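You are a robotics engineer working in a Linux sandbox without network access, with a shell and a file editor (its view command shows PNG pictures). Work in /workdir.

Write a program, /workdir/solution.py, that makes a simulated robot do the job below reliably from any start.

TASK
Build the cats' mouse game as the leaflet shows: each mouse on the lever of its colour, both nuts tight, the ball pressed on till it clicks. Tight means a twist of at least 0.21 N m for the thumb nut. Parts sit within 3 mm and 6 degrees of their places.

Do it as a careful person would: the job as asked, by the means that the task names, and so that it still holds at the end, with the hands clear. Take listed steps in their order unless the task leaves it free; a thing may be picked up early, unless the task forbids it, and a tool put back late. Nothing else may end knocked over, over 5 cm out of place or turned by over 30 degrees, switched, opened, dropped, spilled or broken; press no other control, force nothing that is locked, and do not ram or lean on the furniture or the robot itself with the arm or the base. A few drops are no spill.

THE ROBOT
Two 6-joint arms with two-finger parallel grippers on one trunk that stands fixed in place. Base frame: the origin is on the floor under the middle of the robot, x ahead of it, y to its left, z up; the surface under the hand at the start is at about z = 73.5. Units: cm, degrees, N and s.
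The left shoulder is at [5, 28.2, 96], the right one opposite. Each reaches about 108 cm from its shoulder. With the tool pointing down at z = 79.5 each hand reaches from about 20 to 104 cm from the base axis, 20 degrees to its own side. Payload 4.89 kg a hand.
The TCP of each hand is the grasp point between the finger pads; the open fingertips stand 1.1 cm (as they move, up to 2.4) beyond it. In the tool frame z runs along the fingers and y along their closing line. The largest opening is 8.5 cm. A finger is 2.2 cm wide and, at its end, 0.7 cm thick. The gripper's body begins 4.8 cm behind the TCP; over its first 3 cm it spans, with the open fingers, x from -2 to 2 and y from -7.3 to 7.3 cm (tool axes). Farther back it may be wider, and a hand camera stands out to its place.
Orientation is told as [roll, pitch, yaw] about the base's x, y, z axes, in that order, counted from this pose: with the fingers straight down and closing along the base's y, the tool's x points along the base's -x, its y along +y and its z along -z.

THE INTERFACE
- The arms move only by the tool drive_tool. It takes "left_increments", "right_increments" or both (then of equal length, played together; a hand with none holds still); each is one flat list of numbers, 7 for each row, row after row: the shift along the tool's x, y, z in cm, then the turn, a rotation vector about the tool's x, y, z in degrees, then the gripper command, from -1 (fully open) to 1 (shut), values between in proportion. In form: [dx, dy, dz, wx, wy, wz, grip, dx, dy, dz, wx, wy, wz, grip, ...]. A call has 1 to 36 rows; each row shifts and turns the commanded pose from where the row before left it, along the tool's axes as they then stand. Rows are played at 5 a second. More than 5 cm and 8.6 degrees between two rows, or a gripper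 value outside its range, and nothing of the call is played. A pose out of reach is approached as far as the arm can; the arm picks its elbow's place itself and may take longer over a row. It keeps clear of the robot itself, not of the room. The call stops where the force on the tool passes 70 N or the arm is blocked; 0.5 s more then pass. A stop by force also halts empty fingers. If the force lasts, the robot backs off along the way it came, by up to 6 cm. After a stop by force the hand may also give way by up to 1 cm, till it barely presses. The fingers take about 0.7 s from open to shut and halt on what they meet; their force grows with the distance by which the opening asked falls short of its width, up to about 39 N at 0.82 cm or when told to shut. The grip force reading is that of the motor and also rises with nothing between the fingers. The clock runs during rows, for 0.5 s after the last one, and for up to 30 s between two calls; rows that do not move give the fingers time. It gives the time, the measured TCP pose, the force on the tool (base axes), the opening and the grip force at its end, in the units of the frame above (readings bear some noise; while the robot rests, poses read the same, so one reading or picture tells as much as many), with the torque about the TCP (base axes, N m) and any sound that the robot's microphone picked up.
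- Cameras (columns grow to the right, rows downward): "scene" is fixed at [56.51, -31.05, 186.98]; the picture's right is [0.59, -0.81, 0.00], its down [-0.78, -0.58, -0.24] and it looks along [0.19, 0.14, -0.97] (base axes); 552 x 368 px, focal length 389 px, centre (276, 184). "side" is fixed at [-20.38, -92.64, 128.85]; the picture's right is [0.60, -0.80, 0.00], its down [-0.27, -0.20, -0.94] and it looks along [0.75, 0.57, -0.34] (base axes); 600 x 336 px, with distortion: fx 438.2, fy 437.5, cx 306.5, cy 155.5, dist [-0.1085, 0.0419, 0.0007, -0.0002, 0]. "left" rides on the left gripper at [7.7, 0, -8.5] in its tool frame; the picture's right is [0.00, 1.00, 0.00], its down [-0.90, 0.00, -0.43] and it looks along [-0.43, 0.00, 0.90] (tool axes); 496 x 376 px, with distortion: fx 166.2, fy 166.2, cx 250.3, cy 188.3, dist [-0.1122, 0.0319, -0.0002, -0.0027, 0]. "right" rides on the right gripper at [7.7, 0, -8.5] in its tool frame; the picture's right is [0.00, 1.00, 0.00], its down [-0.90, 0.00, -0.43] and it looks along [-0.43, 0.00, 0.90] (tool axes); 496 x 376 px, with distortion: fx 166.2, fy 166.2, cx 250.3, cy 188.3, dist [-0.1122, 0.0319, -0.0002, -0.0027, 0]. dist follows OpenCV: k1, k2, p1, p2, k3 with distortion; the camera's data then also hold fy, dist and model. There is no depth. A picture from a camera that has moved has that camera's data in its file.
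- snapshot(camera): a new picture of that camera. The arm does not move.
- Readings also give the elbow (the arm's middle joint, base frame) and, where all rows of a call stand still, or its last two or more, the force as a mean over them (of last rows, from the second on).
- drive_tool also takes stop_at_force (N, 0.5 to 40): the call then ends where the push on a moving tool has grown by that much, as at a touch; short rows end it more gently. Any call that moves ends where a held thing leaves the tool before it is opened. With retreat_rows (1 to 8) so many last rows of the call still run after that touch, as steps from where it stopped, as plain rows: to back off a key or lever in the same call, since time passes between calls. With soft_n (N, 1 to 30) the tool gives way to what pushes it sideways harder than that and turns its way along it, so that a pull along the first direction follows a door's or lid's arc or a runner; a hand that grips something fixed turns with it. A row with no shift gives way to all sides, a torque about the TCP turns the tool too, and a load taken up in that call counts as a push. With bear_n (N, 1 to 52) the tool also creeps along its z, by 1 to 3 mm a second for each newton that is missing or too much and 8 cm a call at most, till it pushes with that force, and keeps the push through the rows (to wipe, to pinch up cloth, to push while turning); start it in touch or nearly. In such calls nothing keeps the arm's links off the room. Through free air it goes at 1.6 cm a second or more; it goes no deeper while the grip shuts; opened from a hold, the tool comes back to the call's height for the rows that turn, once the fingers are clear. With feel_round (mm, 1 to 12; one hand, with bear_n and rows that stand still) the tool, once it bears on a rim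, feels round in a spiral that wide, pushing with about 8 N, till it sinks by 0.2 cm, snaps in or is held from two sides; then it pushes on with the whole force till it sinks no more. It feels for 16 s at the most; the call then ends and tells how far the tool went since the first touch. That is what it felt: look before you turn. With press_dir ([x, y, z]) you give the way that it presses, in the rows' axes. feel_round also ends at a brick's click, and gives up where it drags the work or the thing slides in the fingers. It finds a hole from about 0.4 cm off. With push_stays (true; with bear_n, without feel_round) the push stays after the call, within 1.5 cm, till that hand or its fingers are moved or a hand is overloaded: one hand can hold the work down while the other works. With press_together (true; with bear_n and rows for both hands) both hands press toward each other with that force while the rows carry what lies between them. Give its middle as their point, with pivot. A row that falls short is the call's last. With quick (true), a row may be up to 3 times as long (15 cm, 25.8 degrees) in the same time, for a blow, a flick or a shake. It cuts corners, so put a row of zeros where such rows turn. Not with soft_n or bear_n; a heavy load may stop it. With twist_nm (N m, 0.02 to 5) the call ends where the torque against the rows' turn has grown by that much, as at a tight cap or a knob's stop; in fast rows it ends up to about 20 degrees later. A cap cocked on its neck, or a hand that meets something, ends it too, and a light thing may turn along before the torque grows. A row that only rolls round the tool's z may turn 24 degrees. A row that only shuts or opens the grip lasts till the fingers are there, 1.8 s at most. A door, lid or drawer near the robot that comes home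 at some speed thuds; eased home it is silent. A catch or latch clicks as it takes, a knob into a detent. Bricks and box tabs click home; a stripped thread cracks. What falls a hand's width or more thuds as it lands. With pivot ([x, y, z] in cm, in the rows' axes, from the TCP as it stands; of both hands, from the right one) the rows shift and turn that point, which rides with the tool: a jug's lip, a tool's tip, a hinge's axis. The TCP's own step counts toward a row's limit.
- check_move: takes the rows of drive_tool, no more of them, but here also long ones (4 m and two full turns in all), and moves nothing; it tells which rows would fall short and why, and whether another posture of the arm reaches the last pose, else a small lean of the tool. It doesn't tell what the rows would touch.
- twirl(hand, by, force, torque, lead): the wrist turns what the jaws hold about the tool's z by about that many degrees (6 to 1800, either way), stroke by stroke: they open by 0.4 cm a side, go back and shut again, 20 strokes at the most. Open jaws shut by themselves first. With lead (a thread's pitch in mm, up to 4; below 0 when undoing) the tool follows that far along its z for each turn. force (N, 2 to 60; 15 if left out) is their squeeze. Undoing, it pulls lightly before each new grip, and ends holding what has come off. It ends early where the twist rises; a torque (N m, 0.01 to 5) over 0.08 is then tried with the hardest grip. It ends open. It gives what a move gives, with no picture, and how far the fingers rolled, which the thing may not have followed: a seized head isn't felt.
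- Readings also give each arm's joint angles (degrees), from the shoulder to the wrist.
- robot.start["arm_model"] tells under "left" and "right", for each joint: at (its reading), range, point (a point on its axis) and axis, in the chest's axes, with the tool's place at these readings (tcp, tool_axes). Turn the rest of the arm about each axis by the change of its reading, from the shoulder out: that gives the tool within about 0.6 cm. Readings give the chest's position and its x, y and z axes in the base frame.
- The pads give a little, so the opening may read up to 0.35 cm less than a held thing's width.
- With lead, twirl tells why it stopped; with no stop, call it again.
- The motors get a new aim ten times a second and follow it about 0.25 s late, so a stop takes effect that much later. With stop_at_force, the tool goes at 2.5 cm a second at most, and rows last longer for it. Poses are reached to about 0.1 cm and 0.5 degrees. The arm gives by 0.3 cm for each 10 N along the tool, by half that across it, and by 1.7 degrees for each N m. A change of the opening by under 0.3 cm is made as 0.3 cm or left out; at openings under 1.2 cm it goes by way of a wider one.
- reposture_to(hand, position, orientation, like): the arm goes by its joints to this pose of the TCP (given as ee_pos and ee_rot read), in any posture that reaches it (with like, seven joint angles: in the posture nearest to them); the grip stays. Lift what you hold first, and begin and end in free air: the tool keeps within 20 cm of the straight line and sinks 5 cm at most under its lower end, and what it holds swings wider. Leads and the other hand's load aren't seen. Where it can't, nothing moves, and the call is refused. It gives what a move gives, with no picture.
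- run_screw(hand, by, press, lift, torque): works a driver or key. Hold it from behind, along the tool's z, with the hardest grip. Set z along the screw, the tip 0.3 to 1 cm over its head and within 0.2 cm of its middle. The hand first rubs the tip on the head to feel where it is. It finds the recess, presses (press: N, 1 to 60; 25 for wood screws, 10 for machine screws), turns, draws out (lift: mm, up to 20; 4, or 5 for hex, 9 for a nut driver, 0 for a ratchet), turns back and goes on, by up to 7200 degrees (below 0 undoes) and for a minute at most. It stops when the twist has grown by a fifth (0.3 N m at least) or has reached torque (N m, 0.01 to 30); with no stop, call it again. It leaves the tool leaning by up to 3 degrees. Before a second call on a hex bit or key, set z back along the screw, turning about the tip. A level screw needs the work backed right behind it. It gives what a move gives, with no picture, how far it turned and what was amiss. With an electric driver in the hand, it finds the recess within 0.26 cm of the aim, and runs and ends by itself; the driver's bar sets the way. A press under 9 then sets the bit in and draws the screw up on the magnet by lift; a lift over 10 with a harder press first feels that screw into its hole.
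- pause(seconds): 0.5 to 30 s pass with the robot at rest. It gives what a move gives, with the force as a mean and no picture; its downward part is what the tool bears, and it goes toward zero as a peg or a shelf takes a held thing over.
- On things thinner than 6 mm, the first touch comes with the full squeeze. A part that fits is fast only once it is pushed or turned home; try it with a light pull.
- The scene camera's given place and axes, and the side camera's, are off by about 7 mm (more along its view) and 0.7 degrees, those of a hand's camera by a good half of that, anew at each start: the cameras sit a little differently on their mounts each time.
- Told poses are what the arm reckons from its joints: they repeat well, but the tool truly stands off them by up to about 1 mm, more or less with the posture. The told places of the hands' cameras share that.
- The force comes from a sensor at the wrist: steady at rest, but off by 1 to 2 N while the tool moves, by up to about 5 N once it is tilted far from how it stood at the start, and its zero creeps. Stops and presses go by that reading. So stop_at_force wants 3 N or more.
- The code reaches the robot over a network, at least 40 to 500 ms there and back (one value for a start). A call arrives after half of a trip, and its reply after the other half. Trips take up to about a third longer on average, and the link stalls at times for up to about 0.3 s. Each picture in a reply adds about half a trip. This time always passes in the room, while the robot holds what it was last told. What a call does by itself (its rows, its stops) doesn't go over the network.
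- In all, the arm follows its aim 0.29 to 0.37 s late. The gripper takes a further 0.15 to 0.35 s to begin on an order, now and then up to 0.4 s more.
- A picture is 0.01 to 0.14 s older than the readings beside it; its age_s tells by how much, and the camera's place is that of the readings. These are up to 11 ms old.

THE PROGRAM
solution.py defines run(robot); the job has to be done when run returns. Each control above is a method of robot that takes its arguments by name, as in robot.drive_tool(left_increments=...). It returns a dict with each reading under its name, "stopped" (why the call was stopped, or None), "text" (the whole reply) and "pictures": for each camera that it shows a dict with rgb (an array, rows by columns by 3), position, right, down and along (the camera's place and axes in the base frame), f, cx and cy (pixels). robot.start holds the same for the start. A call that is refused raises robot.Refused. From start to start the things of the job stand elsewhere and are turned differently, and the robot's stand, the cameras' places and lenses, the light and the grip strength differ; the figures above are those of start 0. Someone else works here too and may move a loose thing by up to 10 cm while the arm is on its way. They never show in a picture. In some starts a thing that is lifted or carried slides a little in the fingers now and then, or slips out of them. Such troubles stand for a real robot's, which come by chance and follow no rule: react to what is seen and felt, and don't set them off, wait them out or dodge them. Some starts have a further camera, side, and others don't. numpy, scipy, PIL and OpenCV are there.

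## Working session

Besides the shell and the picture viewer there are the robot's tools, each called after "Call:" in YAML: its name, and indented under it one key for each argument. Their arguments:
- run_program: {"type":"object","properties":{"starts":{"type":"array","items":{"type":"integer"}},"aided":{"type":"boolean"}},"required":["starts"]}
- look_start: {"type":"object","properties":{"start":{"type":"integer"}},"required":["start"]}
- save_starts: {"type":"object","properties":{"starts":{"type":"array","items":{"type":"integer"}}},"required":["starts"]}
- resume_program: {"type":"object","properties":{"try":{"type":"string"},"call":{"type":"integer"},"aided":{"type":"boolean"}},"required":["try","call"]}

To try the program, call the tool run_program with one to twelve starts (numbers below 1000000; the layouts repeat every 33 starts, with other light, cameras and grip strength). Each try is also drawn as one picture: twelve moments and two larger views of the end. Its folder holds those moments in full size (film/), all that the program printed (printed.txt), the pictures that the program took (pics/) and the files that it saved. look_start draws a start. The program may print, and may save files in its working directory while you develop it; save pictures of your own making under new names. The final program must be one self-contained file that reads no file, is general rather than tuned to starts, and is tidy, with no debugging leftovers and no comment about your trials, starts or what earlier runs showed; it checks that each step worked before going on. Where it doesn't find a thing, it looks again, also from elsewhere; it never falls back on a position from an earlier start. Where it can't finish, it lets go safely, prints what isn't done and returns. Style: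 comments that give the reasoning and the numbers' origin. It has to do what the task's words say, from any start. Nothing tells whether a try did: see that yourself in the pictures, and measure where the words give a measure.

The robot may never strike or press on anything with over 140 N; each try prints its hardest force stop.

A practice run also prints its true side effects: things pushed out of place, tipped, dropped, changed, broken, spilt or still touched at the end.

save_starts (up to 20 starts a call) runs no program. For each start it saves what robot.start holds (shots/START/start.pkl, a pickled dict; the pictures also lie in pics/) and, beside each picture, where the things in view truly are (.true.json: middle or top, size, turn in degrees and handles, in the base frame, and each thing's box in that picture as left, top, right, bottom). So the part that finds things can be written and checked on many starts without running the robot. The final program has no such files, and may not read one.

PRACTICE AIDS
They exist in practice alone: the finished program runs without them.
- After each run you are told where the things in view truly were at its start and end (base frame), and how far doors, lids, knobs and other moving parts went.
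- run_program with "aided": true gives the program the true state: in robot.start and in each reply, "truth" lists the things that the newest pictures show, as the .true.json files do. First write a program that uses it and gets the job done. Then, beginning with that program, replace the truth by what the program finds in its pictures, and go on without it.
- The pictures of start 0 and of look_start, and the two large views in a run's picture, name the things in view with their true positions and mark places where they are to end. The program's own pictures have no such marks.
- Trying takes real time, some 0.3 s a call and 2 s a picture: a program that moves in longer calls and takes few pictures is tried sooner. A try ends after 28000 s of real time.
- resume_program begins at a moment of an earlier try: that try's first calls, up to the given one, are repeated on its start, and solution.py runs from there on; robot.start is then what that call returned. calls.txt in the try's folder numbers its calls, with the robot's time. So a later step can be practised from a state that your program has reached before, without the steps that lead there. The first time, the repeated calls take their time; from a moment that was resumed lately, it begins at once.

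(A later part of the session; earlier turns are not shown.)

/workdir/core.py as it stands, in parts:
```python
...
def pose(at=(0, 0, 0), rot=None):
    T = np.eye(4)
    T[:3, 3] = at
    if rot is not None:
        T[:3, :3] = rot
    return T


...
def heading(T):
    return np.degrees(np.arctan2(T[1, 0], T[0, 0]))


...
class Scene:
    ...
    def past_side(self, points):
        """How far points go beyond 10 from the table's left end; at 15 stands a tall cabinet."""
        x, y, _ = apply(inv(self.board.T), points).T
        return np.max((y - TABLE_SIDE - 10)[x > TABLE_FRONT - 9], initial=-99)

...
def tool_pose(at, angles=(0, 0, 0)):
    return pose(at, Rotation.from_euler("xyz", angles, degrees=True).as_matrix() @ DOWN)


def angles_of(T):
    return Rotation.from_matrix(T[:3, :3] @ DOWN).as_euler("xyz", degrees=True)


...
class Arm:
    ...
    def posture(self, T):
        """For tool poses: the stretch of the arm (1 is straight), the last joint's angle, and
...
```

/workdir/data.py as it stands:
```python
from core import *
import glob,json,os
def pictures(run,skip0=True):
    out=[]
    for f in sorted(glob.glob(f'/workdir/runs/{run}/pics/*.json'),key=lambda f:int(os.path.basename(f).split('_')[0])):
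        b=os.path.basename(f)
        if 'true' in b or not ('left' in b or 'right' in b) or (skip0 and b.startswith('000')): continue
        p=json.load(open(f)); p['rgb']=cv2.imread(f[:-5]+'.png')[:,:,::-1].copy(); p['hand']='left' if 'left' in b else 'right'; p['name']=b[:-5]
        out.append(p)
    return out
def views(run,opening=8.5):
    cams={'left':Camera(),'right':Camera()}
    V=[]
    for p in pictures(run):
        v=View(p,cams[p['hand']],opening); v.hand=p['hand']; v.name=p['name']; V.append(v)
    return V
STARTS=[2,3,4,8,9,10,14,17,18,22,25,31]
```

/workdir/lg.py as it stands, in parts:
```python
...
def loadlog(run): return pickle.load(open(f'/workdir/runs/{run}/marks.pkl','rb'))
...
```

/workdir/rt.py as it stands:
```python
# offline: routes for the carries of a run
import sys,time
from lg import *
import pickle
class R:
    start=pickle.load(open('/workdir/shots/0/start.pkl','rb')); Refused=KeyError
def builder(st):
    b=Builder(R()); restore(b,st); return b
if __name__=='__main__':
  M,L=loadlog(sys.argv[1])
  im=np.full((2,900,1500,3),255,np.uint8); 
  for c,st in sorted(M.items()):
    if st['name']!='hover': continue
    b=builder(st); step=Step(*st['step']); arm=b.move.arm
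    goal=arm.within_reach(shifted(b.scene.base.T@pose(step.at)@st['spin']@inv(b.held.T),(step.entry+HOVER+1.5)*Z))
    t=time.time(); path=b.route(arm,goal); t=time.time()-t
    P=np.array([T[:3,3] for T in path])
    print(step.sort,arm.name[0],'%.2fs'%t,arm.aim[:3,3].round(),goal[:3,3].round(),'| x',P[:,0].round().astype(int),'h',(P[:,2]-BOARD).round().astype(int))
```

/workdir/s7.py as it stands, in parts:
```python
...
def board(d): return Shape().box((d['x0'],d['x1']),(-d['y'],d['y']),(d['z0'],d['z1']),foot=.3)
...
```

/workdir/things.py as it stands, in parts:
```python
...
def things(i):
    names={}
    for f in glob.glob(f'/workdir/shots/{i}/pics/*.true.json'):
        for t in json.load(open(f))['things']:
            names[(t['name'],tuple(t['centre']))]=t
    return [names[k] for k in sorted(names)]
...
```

```bash
cd /workdir; python3 lg.py 034_start37 86 90 200; python3 lg.py 034_start37 109 112 300;  python3 lg.py 034_start37 184 188 300; cat > tmp/u1.py <<'E'
import sys; sys.path.insert(0,'/workdir')
from rt import *
M,L=loadlog('034_start37'); D={l[0]:l for l in L}
st=D[106][3]['state']; b=builder({**st,'arms':[(*v[:3],[v[3]]*9) for v in st['arms']]})
print('board',b.scene.board.T[:3,3],heading(b.scene.board.T))
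for n in (88,110,185):
    e0=[l for l in L if l[0]<n and l[1]!='snapshot'][-1][3]
    T=tool_pose(e0['left_ee_pos'],e0['left_ee_rot']); arm=b.arms[0]
    rows=np.reshape(D[n][2]['left_increments'],(-1,7))
    print(n)
    for i,r in enumerate(rows):
        T=T@pose(r[:3],Rotation.from_rotvec(r[3:6],degrees=True).as_matrix())
        s,roll,links=arm.posture(T)
        print(i+1,T[:3,3].round(1),angles_of(T).round(),round(s,3),round(roll),'end',links[3].round(),'far',links[-1].round(),'past',round(b.scene.past_side(np.array(links)+5*Y),1))
    e=D[n][3]; print({k:e[k] for k in e if k.startswith('left')})
E
python3 tmp/u1.py
```

```text
86 drive l 9 [-0.01 -0.04  4.5   0.    0.    0.  ] {'stop_at_force': 4} t233.0 [72.07  1.32 76.52] [  0.6   0.  -90.3] w 7.24 F [0.  0.1 0.6]  
87 drive l 2 [0. 0. 0. 0. 0. 0.] {} t235.5 [72.06  1.33 76.54] [  0.6  -0.1 -90.3] w 5.6 F [-0.5  0.   1. ]  
88 drive l 34 [  36.75   66.99   -3.6     0.85    0.54 -120.09] {} t238.6 [72.09  1.3  83.1 ] [  0.6   0.1 -90.3] w 0.0 F [-0.4  0.4  0.2] stopped in row 4 (left hand): the held thing left the tool; the commanded pose is now the measured one 
89 drive l 2 [0. 0. 0. 0. 0. 0.] {} t240.8 [72.08  1.29 83.1 ] [  0.6   0.1 -90.3] w 7.24 F [-0.6  0.3  0.2]  
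90 drive l 10 [ -0.39  12.38  -5.74   0.65   0.22 -60.3 ] {} t244.5 [83.85  6.7  88.88] [  0.1  -0.1 -30. ] w 8.51 F [-0.4 -0.2 -0.1]  
109 drive l 2 [0. 0. 0. 0. 0. 0.] {} t287.2 [72.05  1.34 76.55] [-0.2 -0.2 89.2] w 5.6 F [ 0.3  0.  -0.1]  
110 drive l 32 [-47.69  36.13  -4.16  -0.48   0.29  89.29] {} t295.3 [79.99 71.88 83.09] [0.3 0.3 2.2] w 5.6 F [-0.1 -0.6 -1.5] stopped in row 31 (left hand): the arm was blocked (forearm on something outside); the commanded pose is now the measured one 
111 drive l 27 [ 45.41 -37.01   1.5    0.65  -0.19 -87.11] {} t302.6 [72.09  1.3  82.01] [-0.1  0.2 89.4] w 5.6 F [-0.6  0.1  0. ]  
112 drive l 13 [-0.07  0.07  6.07  0.03 -0.22  0.09] {'stop_at_force': 4} t306.2 [71.95  1.42 76.53] [-0.1  0.1 89.4] w 5.6 F [-0.3 -0.5  0.3] stopped in row 13 (left hand): the force on the tool changed by as much as was asked; the commanded pose now lies on the row's line, as far along as the tool got 
184 drive l 2 [0. 0. 0. 0. 0. 0.] {} t494.7 [72.13  6.69 76.61] [  0.7   0.3 -90.3] w 5.6 F [-0.3  0.   2. ]  
185 drive l 31 [  35.6    55.69   -3.71    0.88    0.49 -120.21] {} t503.4 [71.45 76.99 80.73] [-0.3  0.  26.7] w 6.35 F [ -1.2 -11.4   0.2]  
186 drive l 29 [-32.21 -57.82  -0.77  -0.55   0.22 116.9 ] {} t511.2 [75.99  7.21 81.86] [  0.8   0.  -86.4] w 5.63 F [-3.1  7.5 10.8]  
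187 drive l 7 [-0.36 -3.95  0.23  0.63  0.05  3.81] {} t513.6 [72.15  6.74 82.14] [  1.3  -0.4 -88.6] w 5.76 F [-1.6  5.3 17.5]  
188 drive l 13 [-0.05 -0.19  6.16  1.14  0.46  1.61] {'stop_at_force': 4} t514.9 [72.2   6.8  81.92] [  1.4  -0.3 -87.7] w 5.76 F [-0.3  1.8 -3.1] stopped in row 2 (left hand): the force on the tool changed by as much as was asked; the commanded pose now lies on the row's line, as far along as the tool got 
board [83.58 23.84 74.43] 0.1063093644785453
88
1 [72.1  1.3 78.7] [  1.  -0. -90.] 0.814 -69 end [ 67.  17. 103.] far [ 45.  26. 100.] past -73.2
2 [72.1  1.4 80.9] [  1.  -0. -90.] 0.817 -69 end [ 67.  17. 105.] far [ 45.  26. 102.] past -73.2
3 [72.1  1.4 83.1] [  1.  -0. -90.] 0.821 -69 end [ 67.  17. 107.] far [ 45.  26. 103.] past -73.2
4 [72.1  1.4 83.1] [  1.  -0. -90.] 0.821 -69 end [ 67.  17. 107.] far [ 45.  26. 103.] past -73.2
5 [72.1  1.4 83.1] [  1.  -0. -90.] 0.821 -69 end [ 67.  17. 107.] far [ 45.  26. 103.] past -73.2
6 [72.9  4.2 83.1] [  1.  -0. -86.] 0.813 -66 end [ 68.  20. 107.] far [ 45.  28. 103.] past -71.1
7 [73.7  7.1 83.1] [  1.  -0. -81.] 0.805 -64 end [ 68.  23. 107.] far [ 45.  30. 103.] past -69.1
8 [74.5 10.  83.1] [  0.  -0. -77.] 0.799 -62 end [ 68.  25. 107.] far [ 45.  32. 103.] past -67.1
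9 [75.4 12.9 83.1] [  0.  -0. -73.] 0.794 -60 end [ 68.  28. 107.] far [ 45.  33. 103.] past -65.1
10 [76.2 15.7 83.1] [  0.  -0. -68.] 0.79 -58 end [ 69.  31. 107.] far [ 45.  35. 103.] past -63.1
11 [77.  18.6 83. ] [  0.  -0. -64.] 0.789 -56 end [ 69.  33. 107.] far [ 45.  36. 103.] past -61.2
12 [77.8 21.5 83.4] [  0.  -0. -59.] 0.789 -53 end [ 69.  36. 108.] far [ 46.  38. 103.] past -59.3
13 [78.7 24.3 83.4] [  0.  -0. -55.] 0.79 -51 end [ 69.  38. 108.] far [ 46.  40. 103.] past -57.4
14 [79.5 27.2 83.4] [  0.  -0. -50.] 0.792 -49 end [ 70.  41. 108.] far [ 46.  41. 103.] past -55.5
15 [80.3 30.1 83.4] [  0.  -0. -46.] 0.796 -47 end [ 70.  43. 108.] far [ 46.  43. 103.] past -53.4
16 [81.1 33.  82.9] [  0.  -0. -41.] 0.801 -45 end [ 70.  46. 107.] far [ 47.  44. 103.] past -50.9
17 [82.  35.8 82.9] [  0.  -0. -37.] 0.807 -42 end [ 71.  48. 107.] far [ 47.  46. 103.] past -48.5
18 [82.8 38.7 82.9] [  0.   0. -32.] 0.815 -40 end [ 71.  51. 107.] far [ 48.  47. 103.] past -46.0
19 [83.6 41.6 82.9] [  0.   0. -28.] 0.825 -38 end [ 72.  53. 107.] far [ 48.  49. 103.] past -43.6
20 [84.4 44.5 82.9] [  0.   0. -24.] 0.835 -35 end [ 72.  55. 107.] far [ 49.  51. 103.] past -41.1
21 [85.3 47.3 82.9] [ -0.   0. -19.] 0.847 -33 end [ 72.  58. 107.] far [ 49.  52. 103.] past -38.7
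22 [86.1 50.2 82.8] [ -0.   0. -15.] 0.86 -30 end [ 73.  60. 107.] far [ 50.  54. 103.] past -36.2
23 [86.  53.1 82.8] [ -0.   0. -10.] 0.864 -28 end [ 73.  63. 107.] far [ 50.  56. 103.] past -33.7
24 [84.9 56.1 82.8] [-0.  0. -6.] 0.856 -25 end [ 71.  65. 107.] far [ 49.  57. 103.] past -31.3
25 [83.8 59.1 82.8] [-0.  0. -1.] 0.85 -23 end [ 70.  68. 107.] far [ 48.  59. 103.] past -28.9
26 [82.7 62.  82.8] [-0.  0.  3.] 0.845 -21 end [ 68.  70. 107.] far [ 47.  60. 103.] past -26.5
27 [81.5 65.  82.8] [-0.  0.  8.] 0.842 -19 end [ 67.  72. 107.] far [ 46.  62. 103.] past -24.1
28 [80.4 68.  82.8] [-0.  0. 12.] 0.84 -17 end [ 65.  75. 107.] far [ 45.  63. 103.] past -21.7
29 [79.3 70.9 82.7] [-0.  0. 16.] 0.84 -15 end [ 64.  77. 107.] far [ 44.  65. 103.] past -19.4
30 [78.1 73.9 82.7] [-0.  0. 21.] 0.841 -13 end [ 63.  80. 107.] far [ 43.  66. 103.] past -17.0
31 [77.  76.9 82.7] [-0.  0. 25.] 0.844 -11 end [ 61.  82. 107.] far [ 42.  68. 103.] past -14.7
32 [75.9 79.8 82.7] [-0.  0. 30.] 0.848 -8 end [ 60.  84. 107.] far [ 41.  70. 103.] past -12.3
33 [75.9 79.8 82.7] [-0.  0. 30.] 0.848 -8 end [ 60.  84. 107.] far [ 41.  70. 103.] past -12.3
34 [75.9 79.8 80.2] [-0.  0. 30.] 0.844 -8 end [ 60.  84. 104.] far [ 41.  70. 101.] past -12.3
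{'left_ee_pos': [72.09, 1.3, 83.1], 'left_ee_rot': [0.6, 0.1, -90.3], 'left_ft_force': [-0.4, 0.4, 0.2], 'left_moment': [-0.06, -0.06, 0.0], 'left_width': 0.0, 'left_gripper_force': 20.8, 'left_joint angles': [21.8, 47.3, 0.0, 69.3, 117.2, 90.3, -68.5], 'left_elbow': [34.79, 29.8, 124.8], "left joints allow a turn about the tool's z of": [100.0, -240.0]}
110
1 [72.1  1.3 78.7] [-0. -0. 89.] 0.817 111 end [ 68.  17. 103.] far [ 45.  26. 100.] past -73.3
2 [72.1  1.3 80.9] [-0. -0. 89.] 0.82 111 end [ 68.  17. 105.] far [ 46.  26. 102.] past -73.4
3 [72.1  1.3 83.1] [-0. -0. 89.] 0.825 111 end [ 68.  17. 107.] far [ 46.  26. 103.] past -73.4
4 [72.1  1.3 83.1] [-0. -0. 89.] 0.825 111 end [ 68.  17. 107.] far [ 46.  26. 103.] past -73.4
5 [72.1  1.3 83.1] [-0. -0. 89.] 0.825 111 end [ 68.  17. 107.] far [ 46.  26. 103.] past -73.4
6 [72.9  4.2 83.1] [-0. -0. 86.] 0.815 105 end [ 68.  20. 107.] far [ 46.  28. 103.] past -71.3
7 [73.7  7.  83.2] [-0. -0. 82.] 0.807 99 end [ 68.  23. 107.] far [ 45.  30. 103.] past -69.2
8 [74.5  9.9 83.2] [-0. -0. 78.] 0.801 94 end [ 68.  25. 107.] far [ 45.  31. 103.] past -67.2
9 [75.3 12.7 83.2] [-0. -0. 75.] 0.795 88 end [ 68.  28. 107.] far [ 45.  33. 103.] past -65.2
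10 [76.1 15.6 83.2] [-0. -0. 71.] 0.792 82 end [ 69.  30. 107.] far [ 45.  35. 103.] past -63.3
11 [76.9 18.4 83.2] [-0. -0. 68.] 0.789 76 end [ 69.  33. 107.] far [ 45.  36. 103.] past -61.4
12 [77.6 21.2 83.2] [ 0. -0. 64.] 0.788 70 end [ 69.  35. 107.] far [ 46.  38. 103.] past -59.5
13 [78.4 24.1 83.2] [ 0. -0. 61.] 0.789 64 end [ 69.  38. 107.] far [ 46.  39. 103.] past -57.6
14 [79.2 26.9 83.2] [ 0. -0. 57.] 0.791 58 end [ 70.  40. 107.] far [ 46.  41. 103.] past -55.7
15 [80.  29.8 83.2] [ 0. -0. 53.] 0.794 53 end [ 70.  43. 107.] far [ 46.  43. 103.] past -53.7
16 [80.8 32.6 83.2] [ 0. -0. 50.] 0.799 47 end [ 70.  45. 107.] far [ 47.  44. 103.] past -51.2
17 [81.6 35.5 83.2] [ 0.  0. 46.] 0.805 41 end [ 71.  48. 107.] far [ 47.  46. 103.] past -48.8
18 [82.4 38.3 83.2] [ 0.  0. 43.] 0.813 36 end [ 71.  50. 107.] far [ 47.  47. 103.] past -46.3
19 [83.2 41.2 83.3] [ 0.  0. 39.] 0.821 30 end [ 71.  53. 107.] far [ 48.  49. 103.] past -43.9
20 [84.  44.  83.3] [ 0.  0. 36.] 0.832 24 end [ 72.  55. 107.] far [ 48.  50. 103.] past -41.5
21 [84.8 46.9 83.3] [ 0.  0. 32.] 0.843 19 end [ 72.  57. 107.] far [ 49.  52. 103.] past -39.1
22 [84.6 49.8 83.3] [ 0.  0. 28.] 0.843 13 end [ 71.  60. 108.] far [ 49.  54. 103.] past -36.6
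23 [84.  52.8 83.3] [ 0.  0. 25.] 0.84 7 end [ 70.  62. 108.] far [ 48.  55. 103.] past -34.1
24 [83.4 55.8 83.3] [ 0.  0. 21.] 0.838 2 end [ 70.  65. 108.] far [ 47.  57. 103.] past -31.7
25 [82.7 58.8 83.3] [ 0.  0. 18.] 0.838 -4 end [ 69.  67. 108.] far [ 47.  58. 103.] past -29.2
26 [82.1 61.8 83.3] [ 0.  0. 14.] 0.84 -10 end [ 68.  70. 108.] far [ 46.  60. 104.] past -26.8
27 [81.5 64.8 83.4] [ 0.  0. 11.] 0.843 -16 end [ 67.  72. 108.] far [ 46.  62. 104.] past -24.4
28 [80.9 67.8 83.4] [0. 0. 7.] 0.847 -22 end [ 66.  75. 108.] far [ 45.  63. 104.] past -22.0
29 [80.3 70.8 83.4] [0. 0. 3.] 0.852 -27 end [ 65.  77. 108.] far [ 45.  65. 104.] past -19.5
30 [79.7 73.8 83.4] [ 0.  0. -0.] 0.859 -33 end [ 64.  79. 108.] far [ 44.  67. 104.] past -17.1
31 [79.7 73.8 83.4] [ 0.  0. -0.] 0.859 -33 end [ 64.  79. 108.] far [ 44.  67. 104.] past -17.1
32 [79.7 73.8 80.9] [ 0.  0. -0.] 0.855 -33 end [ 64.  79. 105.] far [ 44.  67. 102.] past -17.1
{'left_ee_pos': [79.99, 71.88, 83.09], 'left_ee_rot': [0.3, 0.3, 2.2], 'left_ft_force': [-0.1, -0.6, -1.5], 'left_moment': [0.07, 0.0, 0.01], 'left_width': 5.6, 'left_gripper_force': 37.5, 'left_joint angles': [-31.5, 50.5, 0.0, 63.1, 113.5, 90.4, -29.3], 'left_elbow': [34.29, 58.61, 123.02], "left joints allow a turn about the tool's z of": [140.0, -200.0]}
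185
1 [72.1  6.7 78.8] [  1.   0. -90.] 0.783 -72 end [ 66.  22. 103.] far [ 44.  30. 100.] past -69.3
2 [72.1  6.7 81.1] [  1.   0. -90.] 0.786 -72 end [ 66.  22. 105.] far [ 44.  30. 102.] past -69.3
3 [72.1  6.7 83.3] [  1.   0. -90.] 0.79 -72 end [ 66.  22. 107.] far [ 44.  30. 103.] past -69.4
4 [72.1  6.7 83.3] [  1.   0. -90.] 0.79 -72 end [ 66.  22. 107.] far [ 44.  30. 103.] past -69.4
5 [72.1  6.7 83.3] [  1.   0. -90.] 0.79 -72 end [ 66.  22. 107.] far [ 44.  30. 103.] past -69.4
6 [72.6  9.6 83.3] [  1.   0. -85.] 0.779 -70 end [ 66.  25. 107.] far [ 44.  31. 103.] past -69.4
7 [73.1 12.6 83.3] [  1.   0. -80.] 0.77 -67 end [ 66.  28. 107.] far [ 43.  33. 103.] past -67.1
8 [73.6 15.5 83.3] [  1.   0. -75.] 0.762 -64 end [ 66.  30. 107.] far [ 43.  35. 103.] past -64.7
9 [74.  18.5 83.3] [  1.   0. -70.] 0.755 -62 end [ 66.  33. 107.] far [ 43.  36. 103.] past -62.4
10 [74.5 21.4 83.3] [  1.   0. -65.] 0.75 -59 end [ 66.  36. 107.] far [ 42.  38. 103.] past -60.2
11 [75.  24.4 83.7] [  1.   0. -60.] 0.747 -57 end [ 66.  38. 108.] far [ 42.  40. 103.] past -57.9
12 [75.5 27.3 83.8] [  1.   0. -55.] 0.745 -54 end [ 66.  41. 108.] far [ 42.  41. 103.] past -55.7
13 [76.  30.3 83.8] [  1.   0. -50.] 0.744 -51 end [ 66.  43. 108.] far [ 42.  43. 103.] past -53.4
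14 [76.5 33.2 83.8] [  1.   0. -45.] 0.745 -49 end [ 66.  46. 108.] far [ 42.  44. 103.] past -50.9
15 [76.9 36.2 83.3] [  0.   0. -40.] 0.746 -46 end [ 66.  48. 107.] far [ 42.  46. 103.] past -48.4
16 [77.4 39.1 83.3] [  0.   0. -35.] 0.75 -44 end [ 66.  51. 107.] far [ 42.  47. 103.] past -45.9
17 [77.9 42.1 83.3] [  0.   0. -30.] 0.755 -41 end [ 66.  53. 107.] far [ 42.  49. 103.] past -43.4
18 [78.4 45.  83.3] [  0.   0. -25.] 0.762 -38 end [ 66.  56. 107.] far [ 43.  50. 103.] past -41.0
19 [78.9 48.  83.3] [  0.   0. -20.] 0.77 -35 end [ 66.  58. 107.] far [ 43.  52. 103.] past -38.5
20 [79.3 50.9 83.3] [  0.   0. -15.] 0.779 -32 end [ 66.  61. 107.] far [ 43.  54. 103.] past -36.0
21 [79.2 53.9 83.3] [  0.   0. -10.] 0.783 -30 end [ 65.  63. 107.] far [ 43.  55. 103.] past -33.6
22 [78.2 56.8 83.3] [ 0.  0. -5.] 0.778 -27 end [ 64.  65. 107.] far [ 42.  57. 103.] past -31.3
23 [77.3 59.8 83.3] [ 0.  0. -0.] 0.774 -25 end [ 63.  68. 107.] far [ 41.  58. 103.] past -28.9
24 [76.3 62.7 83.3] [ 0. -0.  5.] 0.772 -22 end [ 61.  70. 107.] far [ 40.  59. 103.] past -26.6
25 [75.3 65.6 83.3] [ 0. -0. 10.] 0.771 -19 end [ 60.  72. 107.] far [ 39.  61. 103.] past -24.3
26 [74.3 68.6 83.3] [ 0. -0. 15.] 0.772 -17 end [ 59.  75. 107.] far [ 39.  62. 103.] past -22.0
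27 [73.3 71.5 83.3] [ 0. -0. 20.] 0.775 -14 end [ 58.  77. 107.] far [ 38.  64. 103.] past -19.7
28 [72.3 74.4 83.3] [ 0. -0. 25.] 0.779 -12 end [ 56.  79. 107.] far [ 37.  65. 103.] past -17.4
29 [71.4 77.4 83.3] [ 0. -0. 30.] 0.785 -9 end [ 55.  81. 107.] far [ 37.  67. 103.] past -15.1
30 [71.4 77.4 83.3] [ 0. -0. 30.] 0.785 -9 end [ 55.  81. 107.] far [ 37.  67. 103.] past -15.1
31 [71.4 77.4 80.8] [ 0. -0. 30.] 0.78 -9 end [ 55.  81. 105.] far [ 37.  67. 102.] past -15.1
{'left_ee_pos': [71.45, 76.99, 80.73], 'left_ee_rot': [-0.3, 0.0, 26.7], 'left_ft_force': [-1.2, -11.4, 0.2], 'left_moment': [-0.11, -0.05, -1.8], 'left_width': 6.35, 'left_gripper_force': 38.3, 'left_joint angles': [-38.6, 44.9, 0.0, 77.8, 122.7, 89.7, -11.9], 'left_elbow': [29.89, 60.2, 126.11], "left joints allow a turn about the tool's z of": [160.0, -180.0]}
```

```bash
cd /workdir; cat > tmp/u2.py <<'E'
import sys,glob,os; sys.path.insert(0,'/workdir')
from lg import *
for r in sorted(glob.glob('runs/0*_start*')):
    if not os.path.exists(r+'/marks.pkl'): continue
    try: M,L=loadlog(os.path.basename(r))
    except Exception as e: continue
    s=[st for c,st in sorted(M.items()) if st['name']=='surveyed']
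    if s: st=s[0]; print(r,'board',st['board'][:3,3].round(1),round(heading(st['board']),1),'base',st['parts'][0][0][:3,3].round(1), 'diff',(st['parts'][0][0]-st['board'])[:2,3].round(1))
E
python3 tmp/u2.py; cat src/40_find.py; cat s10.py; cat things.py; python3 things.py 4
```

```text
runs/009_start2 board [88.9 -3.2 74.3] 0.1 base [93.7 -3.1 74.4] diff [4.8 0.1]
runs/009_start22 board [ 83.9 -18.3  74.4] -0.0 base [ 88.7 -18.2  74.4] diff [4.8 0.2]
runs/009_start8 board [ 84.  -17.8  74.4] 0.1 base [ 88.7 -18.1  74.4] diff [ 4.7 -0.3]
runs/010_start2 board [88.9 -3.2 74.3] 0.1 base [93.7 -3.1 74.4] diff [4.8 0.1]
runs/011_start8 board [ 84.  -17.8  74.4] 0.1 base [ 88.7 -18.1  74.4] diff [ 4.7 -0.3]
runs/012_start2 board [88.8 -3.2 74.4] 0.0 base [93.7 -3.1 74.4] diff [4.8 0.1]
runs/012_start8 board [ 83.8 -17.8  74.4] 0.0 base [ 88.7 -18.1  74.4] diff [ 4.8 -0.3]
runs/013_start8 board [ 83.8 -17.8  74.4] 0.0 base [ 88.7 -18.1  74.4] diff [ 4.8 -0.3]
runs/014_start8 board [ 83.8 -17.8  74.4] 0.0 base [ 88.7 -18.1  74.4] diff [ 4.8 -0.3]
runs/015_start8 board [ 83.8 -17.8  74.4] 0.0 base [ 88.7 -18.1  74.4] diff [ 4.8 -0.3]
runs/016_start0 board [ 84.1 -18.2  74.4] -0.1 base [ 88.7 -18.1  74.4] diff [4.5 0.1]
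runs/016_start14 board [88.8 -8.3 74.4] -0.0 base [93.7 -8.1 74.4] diff [5.  0.3]
runs/016_start31 board [88.7  1.9 74.4] -0.0 base [93.7  1.9 74.4] diff [5.  0.1]
runs/016_start4 board [83.9  1.8 74.3] 0.1 base [88.8  1.9 74.4] diff [4.9 0.1]
runs/017_start4 board [83.8  1.8 74.4] 0.0 base [88.8  1.9 74.4] diff [4.9 0.1]
runs/018_start4 board [83.8  1.8 74.4] 0.0 base [88.8  1.9 74.4] diff [4.9 0.1]
runs/019_start4 board [83.8  1.8 74.4] 0.0 base [88.8  1.9 74.4] diff [4.9 0.1]
runs/020_start4 board [83.8  1.8 74.4] 0.0 base [88.8  1.9 74.4] diff [4.9 0.1]
runs/021_start4 board [83.8  1.8 74.4] 0.0 base [88.8  1.9 74.4] diff [4.9 0.1]
runs/022_start14 board [88.7 -8.3 74.4] -0.0 base [93.7 -8.  74.4] diff [5.  0.3]
runs/023_start14 board [88.9 -8.3 74.4] -0.0 base [93.7 -8.  74.4] diff [4.8 0.3]
runs/024_start14 board [88.7 -8.3 74.4] -0.0 base [93.7 -8.  74.4] diff [5.  0.3]
runs/025_start0 board [ 84.  -18.3  74.4] -0.0 base [ 88.7 -18.1  74.4] diff [4.7 0.1]
runs/025_start14 board [88.8 -8.3 74.4] -0.0 base [93.7 -8.  74.4] diff [4.9 0.3]
runs/026_start0 board [ 84.  -18.3  74.4] -0.0 base [ 88.7 -18.1  74.4] diff [4.7 0.1]
runs/027_start0 board [ 84.  -18.3  74.4] -0.0 base [ 88.7 -18.1  74.4] diff [4.7 0.1]
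runs/028_start0 board [ 84.  -18.2  74.4] 0.1 base [ 88.7 -18.1  74.4] diff [4.7 0. ]
runs/028_start14 board [88.8 -8.3 74.4] 0.0 base [93.7 -8.  74.4] diff [4.9 0.3]
runs/028_start5 board [ 83.8 -17.9  74.4] -0.0 base [ 88.7 -18.1  74.4] diff [ 4.9 -0.2]
runs/028_start7 board [ 83.7 -18.3  74.4] -0.0 base [ 88.7 -18.1  74.4] diff [5.  0.2]
runs/029_start14 board [88.8 -8.3 74.4] 0.0 base [93.7 -8.  74.4] diff [4.9 0.3]
runs/030_start0 board [ 84.  -18.2  74.4] 0.1 base [ 88.7 -18.1  74.4] diff [4.7 0. ]
runs/031_start0 board [ 84.  -18.2  74.4] 0.1 base [ 88.7 -18.1  74.4] diff [4.7 0. ]
# ----------------------------------------------------------------------------------------------
# Finding things: a look from straight above proposes places, and the fit in space decides.
# ----------------------------------------------------------------------------------------------

CELL = 0.25  # of the pictures from above


def likeness(colours, name):
    """1 for the named colour, falling to 0. Strong colours fade and deepen with the light."""
    wanted = np.array(COLOURS[name], np.float32)
    strength = np.linalg.norm(wanted[:2])
    off, way = colours - wanted, wanted[:2] / strength
    along = (off[..., 0] * way[0] + off[..., 1] * way[1]) / (0.04 + 0.35 * strength)
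    across = (off[..., 0] * way[1] - off[..., 1] * way[0]) / (0.05 + 0.17 * strength)
    return np.exp(-0.5 * (along ** 2 + across ** 2 + (off[..., 2] / (0.25 + 0.5 * strength)) ** 2))


def grain(image, faint):
    """The edges of an image as vectors of twice their angle, so that either sign counts alike;
    of length 1 where they are much steeper than `faint`."""
    image = image.reshape(*image.shape[:2], -1)
    a, b = np.gradient(image, axis=(0, 1))
    aa, bb, ab = np.sum(a * a, 2), np.sum(b * b, 2), np.sum(a * b, 2)
    return np.dstack([aa - bb, 2 * ab]) / (aa + bb + faint ** 2)[..., None]


class Overhead:
    """Several views blended into one from above. Only what lies at the given height is sharp."""

    def __init__(self, views, low, high):
        self.views, self.low, self.layers = views, np.array(low, float), {}
        self.grid = np.moveaxis(np.mgrid[low[0]:high[0]:CELL, low[1]:high[1]:CELL, 0:1], 0, -1)[:, :, 0]

    def layer(self, height):
        height = round(height * 2.5) / 2.5
        if height not in self.layers:
            points = (self.grid + height * Z).astype(np.float32)
            total, weights = np.zeros(points.shape, np.float32), np.full(points.shape[:2], 1e-6)
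            for view in self.views:
                eye = view.eye[:3, 3]
                near = slice(*np.searchsorted(points[0, :, 1], (eye[1] - 40, eye[1] + 40)))
                pixels = view.project(points[:, near])
                sight = np.linalg.norm(points[:, near] - eye, axis=2)
                weight = sample(view.clear, pixels) * view.inside(pixels) * (30 / sight) ** 6
                total[:, near] += weight[..., None] * sample(view.colours, pixels)
                weights[:, near] += weight
            colours = (total / weights[..., None]).astype(np.float32)
            edges = grain(cv2.GaussianBlur(colours, (0, 0), 0.7) * np.float32((1.5, 1.5, 1)), 0.025)
            self.layers[height] = colours, cv2.GaussianBlur(edges, (0, 0), 0.8)
        return self.layers[height]


def stencil(shape, T):
    """A shape seen from above, around its origin: its area, the border outside that, its edges."""
    half = int(np.abs(apply(T, shape.cloud)[:, :2]).max() / CELL) + 7
    area = np.zeros((2 * half + 1,) * 2, np.uint8)

    def fill(points, value):
        corners = np.round((apply(T, points)[:, 1::-1] / CELL + half) * 16).astype(np.int32)
        cv2.fillConvexPoly(area, cv2.convexHull(corners), value, cv2.LINE_AA, 4)

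    for corners in shape.corners:
        fill(corners, 255)
    for at, radius, side in shape.holes:
        if side * T[2, 2] > 0.9:
            fill(at + radius * ring(16), 0)
    area = cv2.GaussianBlur(area.astype(np.float32) / 255, (0, 0), 0.7)
    inner = area ** 3
    border = cv2.dilate(area, np.ones((7, 7))) * (1 - area) ** 3
    edges = grain(area, 0.2)
    return inner / inner.sum(), border / border.sum(), edges / np.linalg.norm(edges, axis=2).sum()


def correlate(image, kernel):
    return cv2.filter2D(image, -1, kernel.astype(np.float32), borderType=cv2.BORDER_CONSTANT)


def proposals(part, overhead, floors):
    """Poses at which the view from above looks like such a part, the likeliest first."""
    kind, found = part.kind, []
    for rest, level in part.rests:
        turns = kind.yaws(rest, 5 if kind.long else 15)
        best = np.zeros(overhead.grid.shape[:2] + (3,), np.float32)
        tints = [likeness(overhead.layer(floor + level)[0], part.colour) for floor in floors]
        for yaw in [0] if kind.round and abs(rest[2, 2]) > 0.99 else turns:
            inner, border, edges = stencil(kind.shape, pose(rot=turn(Z, yaw)) @ rest)
            for floor, tint in zip(floors, tints):
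                seen = overhead.layer(floor + level)[1]
                sharp = sum(correlate(seen[..., k], edges[..., k]) for k in (0, 1))
                score = np.maximum(sharp + 0.1, 0) * np.maximum(
                    correlate(tint, inner - 0.5 * border), 0)
                better = score > best[..., 0]
                best[better, 0], best[better, 1], best[better, 2] = score[better], yaw, floor
        score = best[..., 0]
        for i, j in np.argwhere((score == cv2.dilate(score, np.ones((9, 9)))) & (score > 0.01)):
            _, yaw, floor = best[i, j]
            # The outlines of a lever and of the base hardly tell one end from the other.
            for flip in (0, 180) if kind.long and len(kind.same) == 1 else (0,):
                found.append((score[i, j],
                              pose(overhead.grid[i, j] + floor * Z, turn(Z, yaw + flip)) @ rest))
    return sorted(found, key=lambda entry: -entry[0])


def colour_share(body, colour, views, others):
    """How much of the body's visible bulk has the colour."""
    points = body.shape.cloud[::len(body.shape.cloud) // 150 + 1]
    points = points + 0.25 * unit(points.mean(0) - points)
    shares = []
    for view in views:
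        spots, eye = apply(body.pose_in(view), points), view.eye[:3, 3]
        for other in others:
            spots = spots[~hidden(spots, eye, other.shape, other.pose_in(view), 0)]
        pixels = view.project(spots)
        shares += [*likeness(sample(view.colours, pixels[sample(view.clear, pixels) > 0.5]), colour)]
    return np.mean(shares) if shares else 0.0


def best_views(views, point, count):
    """The nearest views that show the point."""
    showing = [v for v in views if sample(v.clear, v.project(point)) > 0.5]
    return sorted(showing, key=lambda v: np.linalg.norm(v.eye[:3, 3] - point))[:count]


def facing(mouse, views):
    """The pose of a fitted mouse, spun about its own axis so that its eyes and ears fit too."""
    spins = np.array([pose(rot=turn(Z, a)) for a in range(-180, 180)])
    score = np.zeros(len(spins))
    for view in views:
        T, eye = mouse.pose_in(view), view.eye[:3, 3]
        scale = view.focal[0] / np.linalg.norm(T[:3, 3] - eye)  # pixels to the cm
        off = view.colours[..., :2] - COLOURS["ear"][:2]
        pink, dark = np.exp(-np.sum(off * off, 2) / 0.125), 0.5 - view.colours[..., 2] / 5
        # Each counts by how it stands out from a patch some times its size, against what a sure
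        # find gives: where one is due in plain sight but is missing, that speaks against the spin.
        for marks, image, patch, sure in (EARS, pink, 1.6, 0.4), (EYES, dark, 0.8, 0.05):
            image = np.clip(255 * image, 0, 255).astype(np.uint8)
            around = cv2.medianBlur(image, int(patch * scale) // 2 * 2 + 1)
            points = np.vstack([apply(T @ S, marks) for S in spins])
            found = sample((image.astype(np.float32) - around) / 255 / sure, view.project(points))
            seen = ~(hidden(points, eye, mouse.shape, T, -0.05)
                     | hidden(points, eye, gripper(view.opening), view.true_tool, 0.1))
            score += np.reshape(seen * (np.clip(found, 0, 2) - 0.2), (len(spins), -1)).mean(1)
    mouse.score = gaussian_filter1d(score, 2, mode="wrap")  # DBG
    return mouse.T @ spins[np.argmax(gaussian_filter1d(score, 2, mode="wrap"))]


def pointing(ball, views, others):
    """The pose of a fitted ball, turned so that its collar fits too. The sphere fits at any turn,
    so here only the collar's edges count; with too few of them, the pose stays."""
    collar, best = ball_shape(weight=0), (4.0, ball.T)
    for R in (LEVEL, *(S @ KINDS["ball"].rests[1][0][:3, :3] for S in SPINS)):
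        body = Body(collar, pose(ball.T[:3, 3], R), (0.1, 0.1, 0.1, 4, 4, 5))
        fit([body], views, others, (2, 1))
        best = max(best, ((body.support - 0.45) * body.seen, body.T), key=lambda entry: entry[0])
    return best[1]


from s9 import *
from ortho import stack
from dims import overlay
rows=[]
for run in sys.argv[1:]:
    V=sviews(run); S=Scene(); S.find_base(V[:14]); S.calibrate(V); S.find_parts(V)
    pickle.dump(([b.T for b in (S.board,S.base,*S.parts)],[(p.merit,p.flat) for p in S.parts],[v.error for v in V],V[0].camera.error,V[7].camera.error),open(f'tmp/sc_{run}.pkl','wb'))
    print(run,*check(S,int(run.split('start')[1])%33),flush=True)
import json,glob,sys
def things(i):
    names={}
    for f in glob.glob(f'/workdir/shots/{i}/pics/*.true.json'):
        for t in json.load(open(f))['things']:
            names[(t['name'],tuple(t['centre']))]=t
    return [names[k] for k in sorted(names)]
if __name__=='__main__':
    for i in sys.argv[1:]:
        print('---',i)
        for t in things(i): print(t['name'].ljust(18),t['centre'],t['size'],t['yaw'],t['tilt'],t['foot_top_z'],{k:v for k,v in t.items() if k not in('name','centre','size','yaw','tilt','foot_top_z','box')})
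--- 4
back wall          [90.0, -34.7, 77.1] [25.0, 1.6, 5.5] -3.0 0 [74.4, 79.9] {}
beech base         [88.7, 2.0, 83.8] [36.0, 20.0, 18.8] -90.0 0 [74.4, 93.2] {}
beige sisal drum   [65.1, 36.8, 76.1] [5.2, 5.2, 4.0] -158.0 15 [73.3, 78.9] {}
blue lever         [91.0, -29.8, 75.7] [4.2, 16.6, 2.7] -90.0 0 [74.4, 77.1] {}
blue mouse         [75.5, 46.6, 76.6] [2.7, 2.7, 4.5] 126.0 0 [74.4, 78.9] {}
cheese lid         [72.1, 1.4, 75.0] [25.6, 5.6, 1.2] -90.0 0 [74.4, 75.6] {}
green lever        [91.0, -22.3, 75.7] [4.2, 16.6, 2.7] -90.0 0 [74.4, 77.1] {}
green mouse        [71.3, -40.3, 76.6] [2.7, 2.7, 4.5] -119.0 0 [74.4, 78.9] {}
keeper bar         [88.0, 41.5, 75.0] [25.0, 2.4, 1.2] 0.0 0 [74.4, 75.6] {}
red lever          [91.0, 33.8, 75.7] [4.2, 16.6, 2.7] -90.0 0 [74.4, 77.1] {}
red mouse          [78.2, -22.3, 76.6] [2.7, 2.7, 4.5] -90.0 0 [74.4, 78.9] {}
side block         [61.4, -12.9, 74.7] [2.4, 5.6, 5.5] -165.0 90 [73.5, 75.9] {}
side block         [74.4, 19.8, 77.1] [2.4, 5.6, 5.5] 0.0 0 [74.4, 79.9] {}
teal sisal drum    [67.9, -24.6, 76.4] [5.2, 5.2, 4.0] 94.0 0 [74.4, 78.4] {}
yellow lever       [91.0, 26.3, 75.7] [4.2, 16.6, 2.7] -90.0 0 [74.4, 77.1] {}
yellow mouse       [81.0, 46.1, 76.6] [2.7, 2.7, 4.5] -17.0 0 [74.4, 78.9] {}
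```

```bash
cd /workdir; cat > tmp/u2.py <<'E'
import sys,glob,os; sys.path.insert(0,'/workdir')
from lg import *
for r in sorted(glob.glob('runs/03[2-9]*_start*')):
    if not os.path.exists(r+'/marks.pkl'): continue
    M,L=loadlog(os.path.basename(r))
    st=sorted(M.items())[0][1]; print(r,'board',st['board'][:3,3].round(1),round(heading(st['board']),1),'base',st['parts'][0][0][:3,3].round(1), 'diff',(st['parts'][0][0]-st['board'])[:2,3].round(1))
E
python3 tmp/u2.py; cat s9.py | head -30; cat > tmp/u3.py <<'E'
import sys; sys.path.insert(0,'/workdir')
from things import things
for i in range(33):
    b=[t for t in things(i) if t['name']=='beech base'][0]; print(i,b['centre'],b['yaw'],end=' | ')
E
python3 tmp/u3.py; ls runs | tr '\n' ' '
```

```text
runs/032_start1 board [83.8 -8.4 74.4] -0.0 base [88.7 -8.1 74.4] diff [4.9 0.3]
runs/032_start9 board [83.9 -3.  74.4] -0.0 base [88.8 -3.1 74.4] diff [ 4.9 -0.1]
runs/033_start35 board [88.8 -3.  74.4] 0.2 base [93.6 -3.  74.4] diff [ 4.9 -0. ]
runs/033_start36 board [ 83.8 -13.   74.4] -0.0 base [ 88.7 -13.1  74.4] diff [ 4.9 -0.1]
runs/033_start37 board [83.8  1.9 74.4] 0.1 base [88.7  1.9 74.4] diff [4.9 0. ]
runs/033_start39 board [ 83.8 -18.1  74.4] -0.1 base [ 88.6 -18.1  74.4] diff [ 4.9 -0.1]
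runs/033_start43 board [ 83.8 -18.2  74.4] -0.1 base [ 88.7 -18.1  74.4] diff [4.8 0.1]
runs/033_start44 board [ 83.6 -13.   74.4] 0.1 base [ 88.6 -13.1  74.4] diff [ 5.  -0.1]
runs/034_start37 board [83.6 23.8 74.4] 0.1 base [88.7  1.9 74.4] diff [  5.1 -21.9]
runs/034_start5 board [ 83.9 -17.9  74.4] -0.0 base [ 88.7 -18.1  74.4] diff [ 4.8 -0.2]
runs/034_start51 board [ 83.9 -13.3  74.4] 0.1 base [ 88.7 -13.   74.4] diff [4.8 0.3]
runs/034_start55 board [ 83.6 -18.2  74.4] -0.1 base [ 88.7 -18.2  74.4] diff [5.1 0.1]
runs/034_start58 board [83.8 -3.2 74.4] -0.1 base [88.7 -3.1 74.4] diff [4.9 0.2]
runs/034_start8 board [ 83.7 -17.8  74.4] 0.0 base [ 88.7 -18.1  74.4] diff [ 5.  -0.3]
"""s9.py run ... : offline survey test from any run; writes tmp/top_<run>.png"""
from data import *
from lg import loadlog
from s6 import check
import time,sys,pickle
def sviews(run):
    import core
    def init(self): self.error,self.places,self.woods=np.zeros(6),[(7.68,0.01,-8.425)],[]
    core.Camera.__init__=init
    if run.startswith('008'): return views(run)
    M,L=loadlog(run); cams={'left':Camera(),'right':Camera()}; V=[]
    for n,name,k,e in [l for l in L if l[1]=='snapshot'][:20]:
        p=dict(e['picture']); p['rgb']=cv2.imread(f'/workdir/runs/{run}/views/{n}.png')[:,:,::-1].copy()
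        V.append(View(p,cams[k['camera']],e['opening']))
    return V
def top(S,V,name):
    mid=S.board.T[:2,3]; O=Overhead(V,mid-(29,TABLE_SIDE),mid+(30,TABLE_SIDE)); c=O.layer(BOARD+1.2)[0]
    g=c[...,2]; rgb=np.dstack([g-(c[...,0]+2*c[...,1])/3,g+(c[...,1]-c[...,0])/3,g+(2*c[...,0]+c[...,1])/3])
    im=np.clip(np.exp(rgb)*(115,130,145),0,255).astype(np.uint8)[::-1,::-1]; k=2; im=cv2.resize(im,None,fx=k,fy=k)
    H,W=im.shape[:2]
    for p in S.parts:
        if p.T is None: continue
        uv=(apply(p.T,p.shape.cloud)[:,:2]-O.low)/CELL*k; uv=np.c_[W-uv[:,1],H-uv[:,0]]
        h=cv2.convexHull(uv.astype(np.int32)); cv2.polylines(im,[h],True,(255,0,255),1)
        cv2.putText(im,f'{p.colour[0]}{p.sort[:2]}{p.merit*100:.0f}',tuple(int(x) for x in uv.max(0)),0,.35,(0,0,0))
    cv2.putText(im,name,(3,12),0,.5,(255,255,255)); cv2.imwrite(f'tmp/top_{name}.png',im)
if __name__=='__main__':
  for run in sys.argv[1:]:
    s=int(run.split('start')[1])%33
    V=sviews(run); t=time.time(); S=Scene(); ok=S.find_base(V[:14]); S.calibrate(V); t1=time.time(); S.find_parts(V)
0 [88.7, -18.0, 83.8] -90.0 | 1 [88.7, -8.0, 83.8] -90.0 | 2 [93.7, -3.0, 83.8] -90.0 | 3 [88.7, -13.0, 83.8] -90.0 | 4 [88.7, 2.0, 83.8] -90.0 | 5 [88.7, -18.0, 83.8] -90.0 | 6 [88.7, -18.0, 83.8] -90.0 | 7 [88.7, -18.0, 83.8] -90.0 | 8 [88.7, -18.0, 83.8] -90.0 | 9 [88.7, -3.0, 83.8] -90.0 | 10 [88.7, -18.0, 83.8] -90.0 | 11 [88.7, -13.0, 83.8] -90.0 | 12 [93.7, 2.0, 83.8] -90.0 | 13 [88.7, -13.0, 83.8] -90.0 | 14 [93.7, -8.0, 83.8] -90.0 | 15 [88.7, -8.0, 83.8] -90.0 | 16 [88.7, 2.0, 83.8] -90.0 | 17 [93.7, -18.0, 83.8] -90.0 | 18 [88.7, -13.0, 83.8] -90.0 | 19 [88.7, -8.0, 83.8] -90.0 | 20 [88.7, -18.0, 83.8] -90.0 | 21 [88.7, -8.0, 83.8] -90.0 | 22 [88.7, -18.0, 83.8] -90.0 | 23 [88.7, -8.0, 83.8] -90.0 |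 24 [88.7, -8.0, 83.8] -90.0 | 25 [88.7, -3.0, 83.8] -90.0 | 26 [88.7, 2.0, 83.8] -90.0 | 27 [88.7, -8.0, 83.8] -90.0 | 28 [88.7, 2.0, 83.8] -90.0 | 29 [93.7, -8.0, 83.8] -90.0 | 30 [93.7, -3.0, 83.8] -90.0 | 31 [93.7, 2.0, 83.8] -90.0 | 32 [88.7, -8.0, 83.8] -90.0 | 003_start0 004_start0 004_start4 005_start0 006_start0 007_start0 008_start10 008_start14 008_start17 008_start18 008_start2 008_start22 008_start25 008_start3 008_start31 008_start4 008_start8 008_start9 009_start2 009_start22 009_start8 010_start2 011_start8 012_start2 012_start8 013_start8 014_start8 015_start8 016_start0 016_start14 016_start31 016_start4 017_start4 018_start4 019_start4 020_start4 021_start4 022_start14 023_start14 024_start14 025_start0 025_start14 026_start0 027_start0 028_start0 028_start14 028_start5 028_start7 029_start14 030_start0 031_start0 032_start1 032_start9 033_start35 033_start36 033_start37 033_start39 033_start43 033_start44 034_start37 034_start5 034_start51 034_start55 034_start58 034_start8 
```

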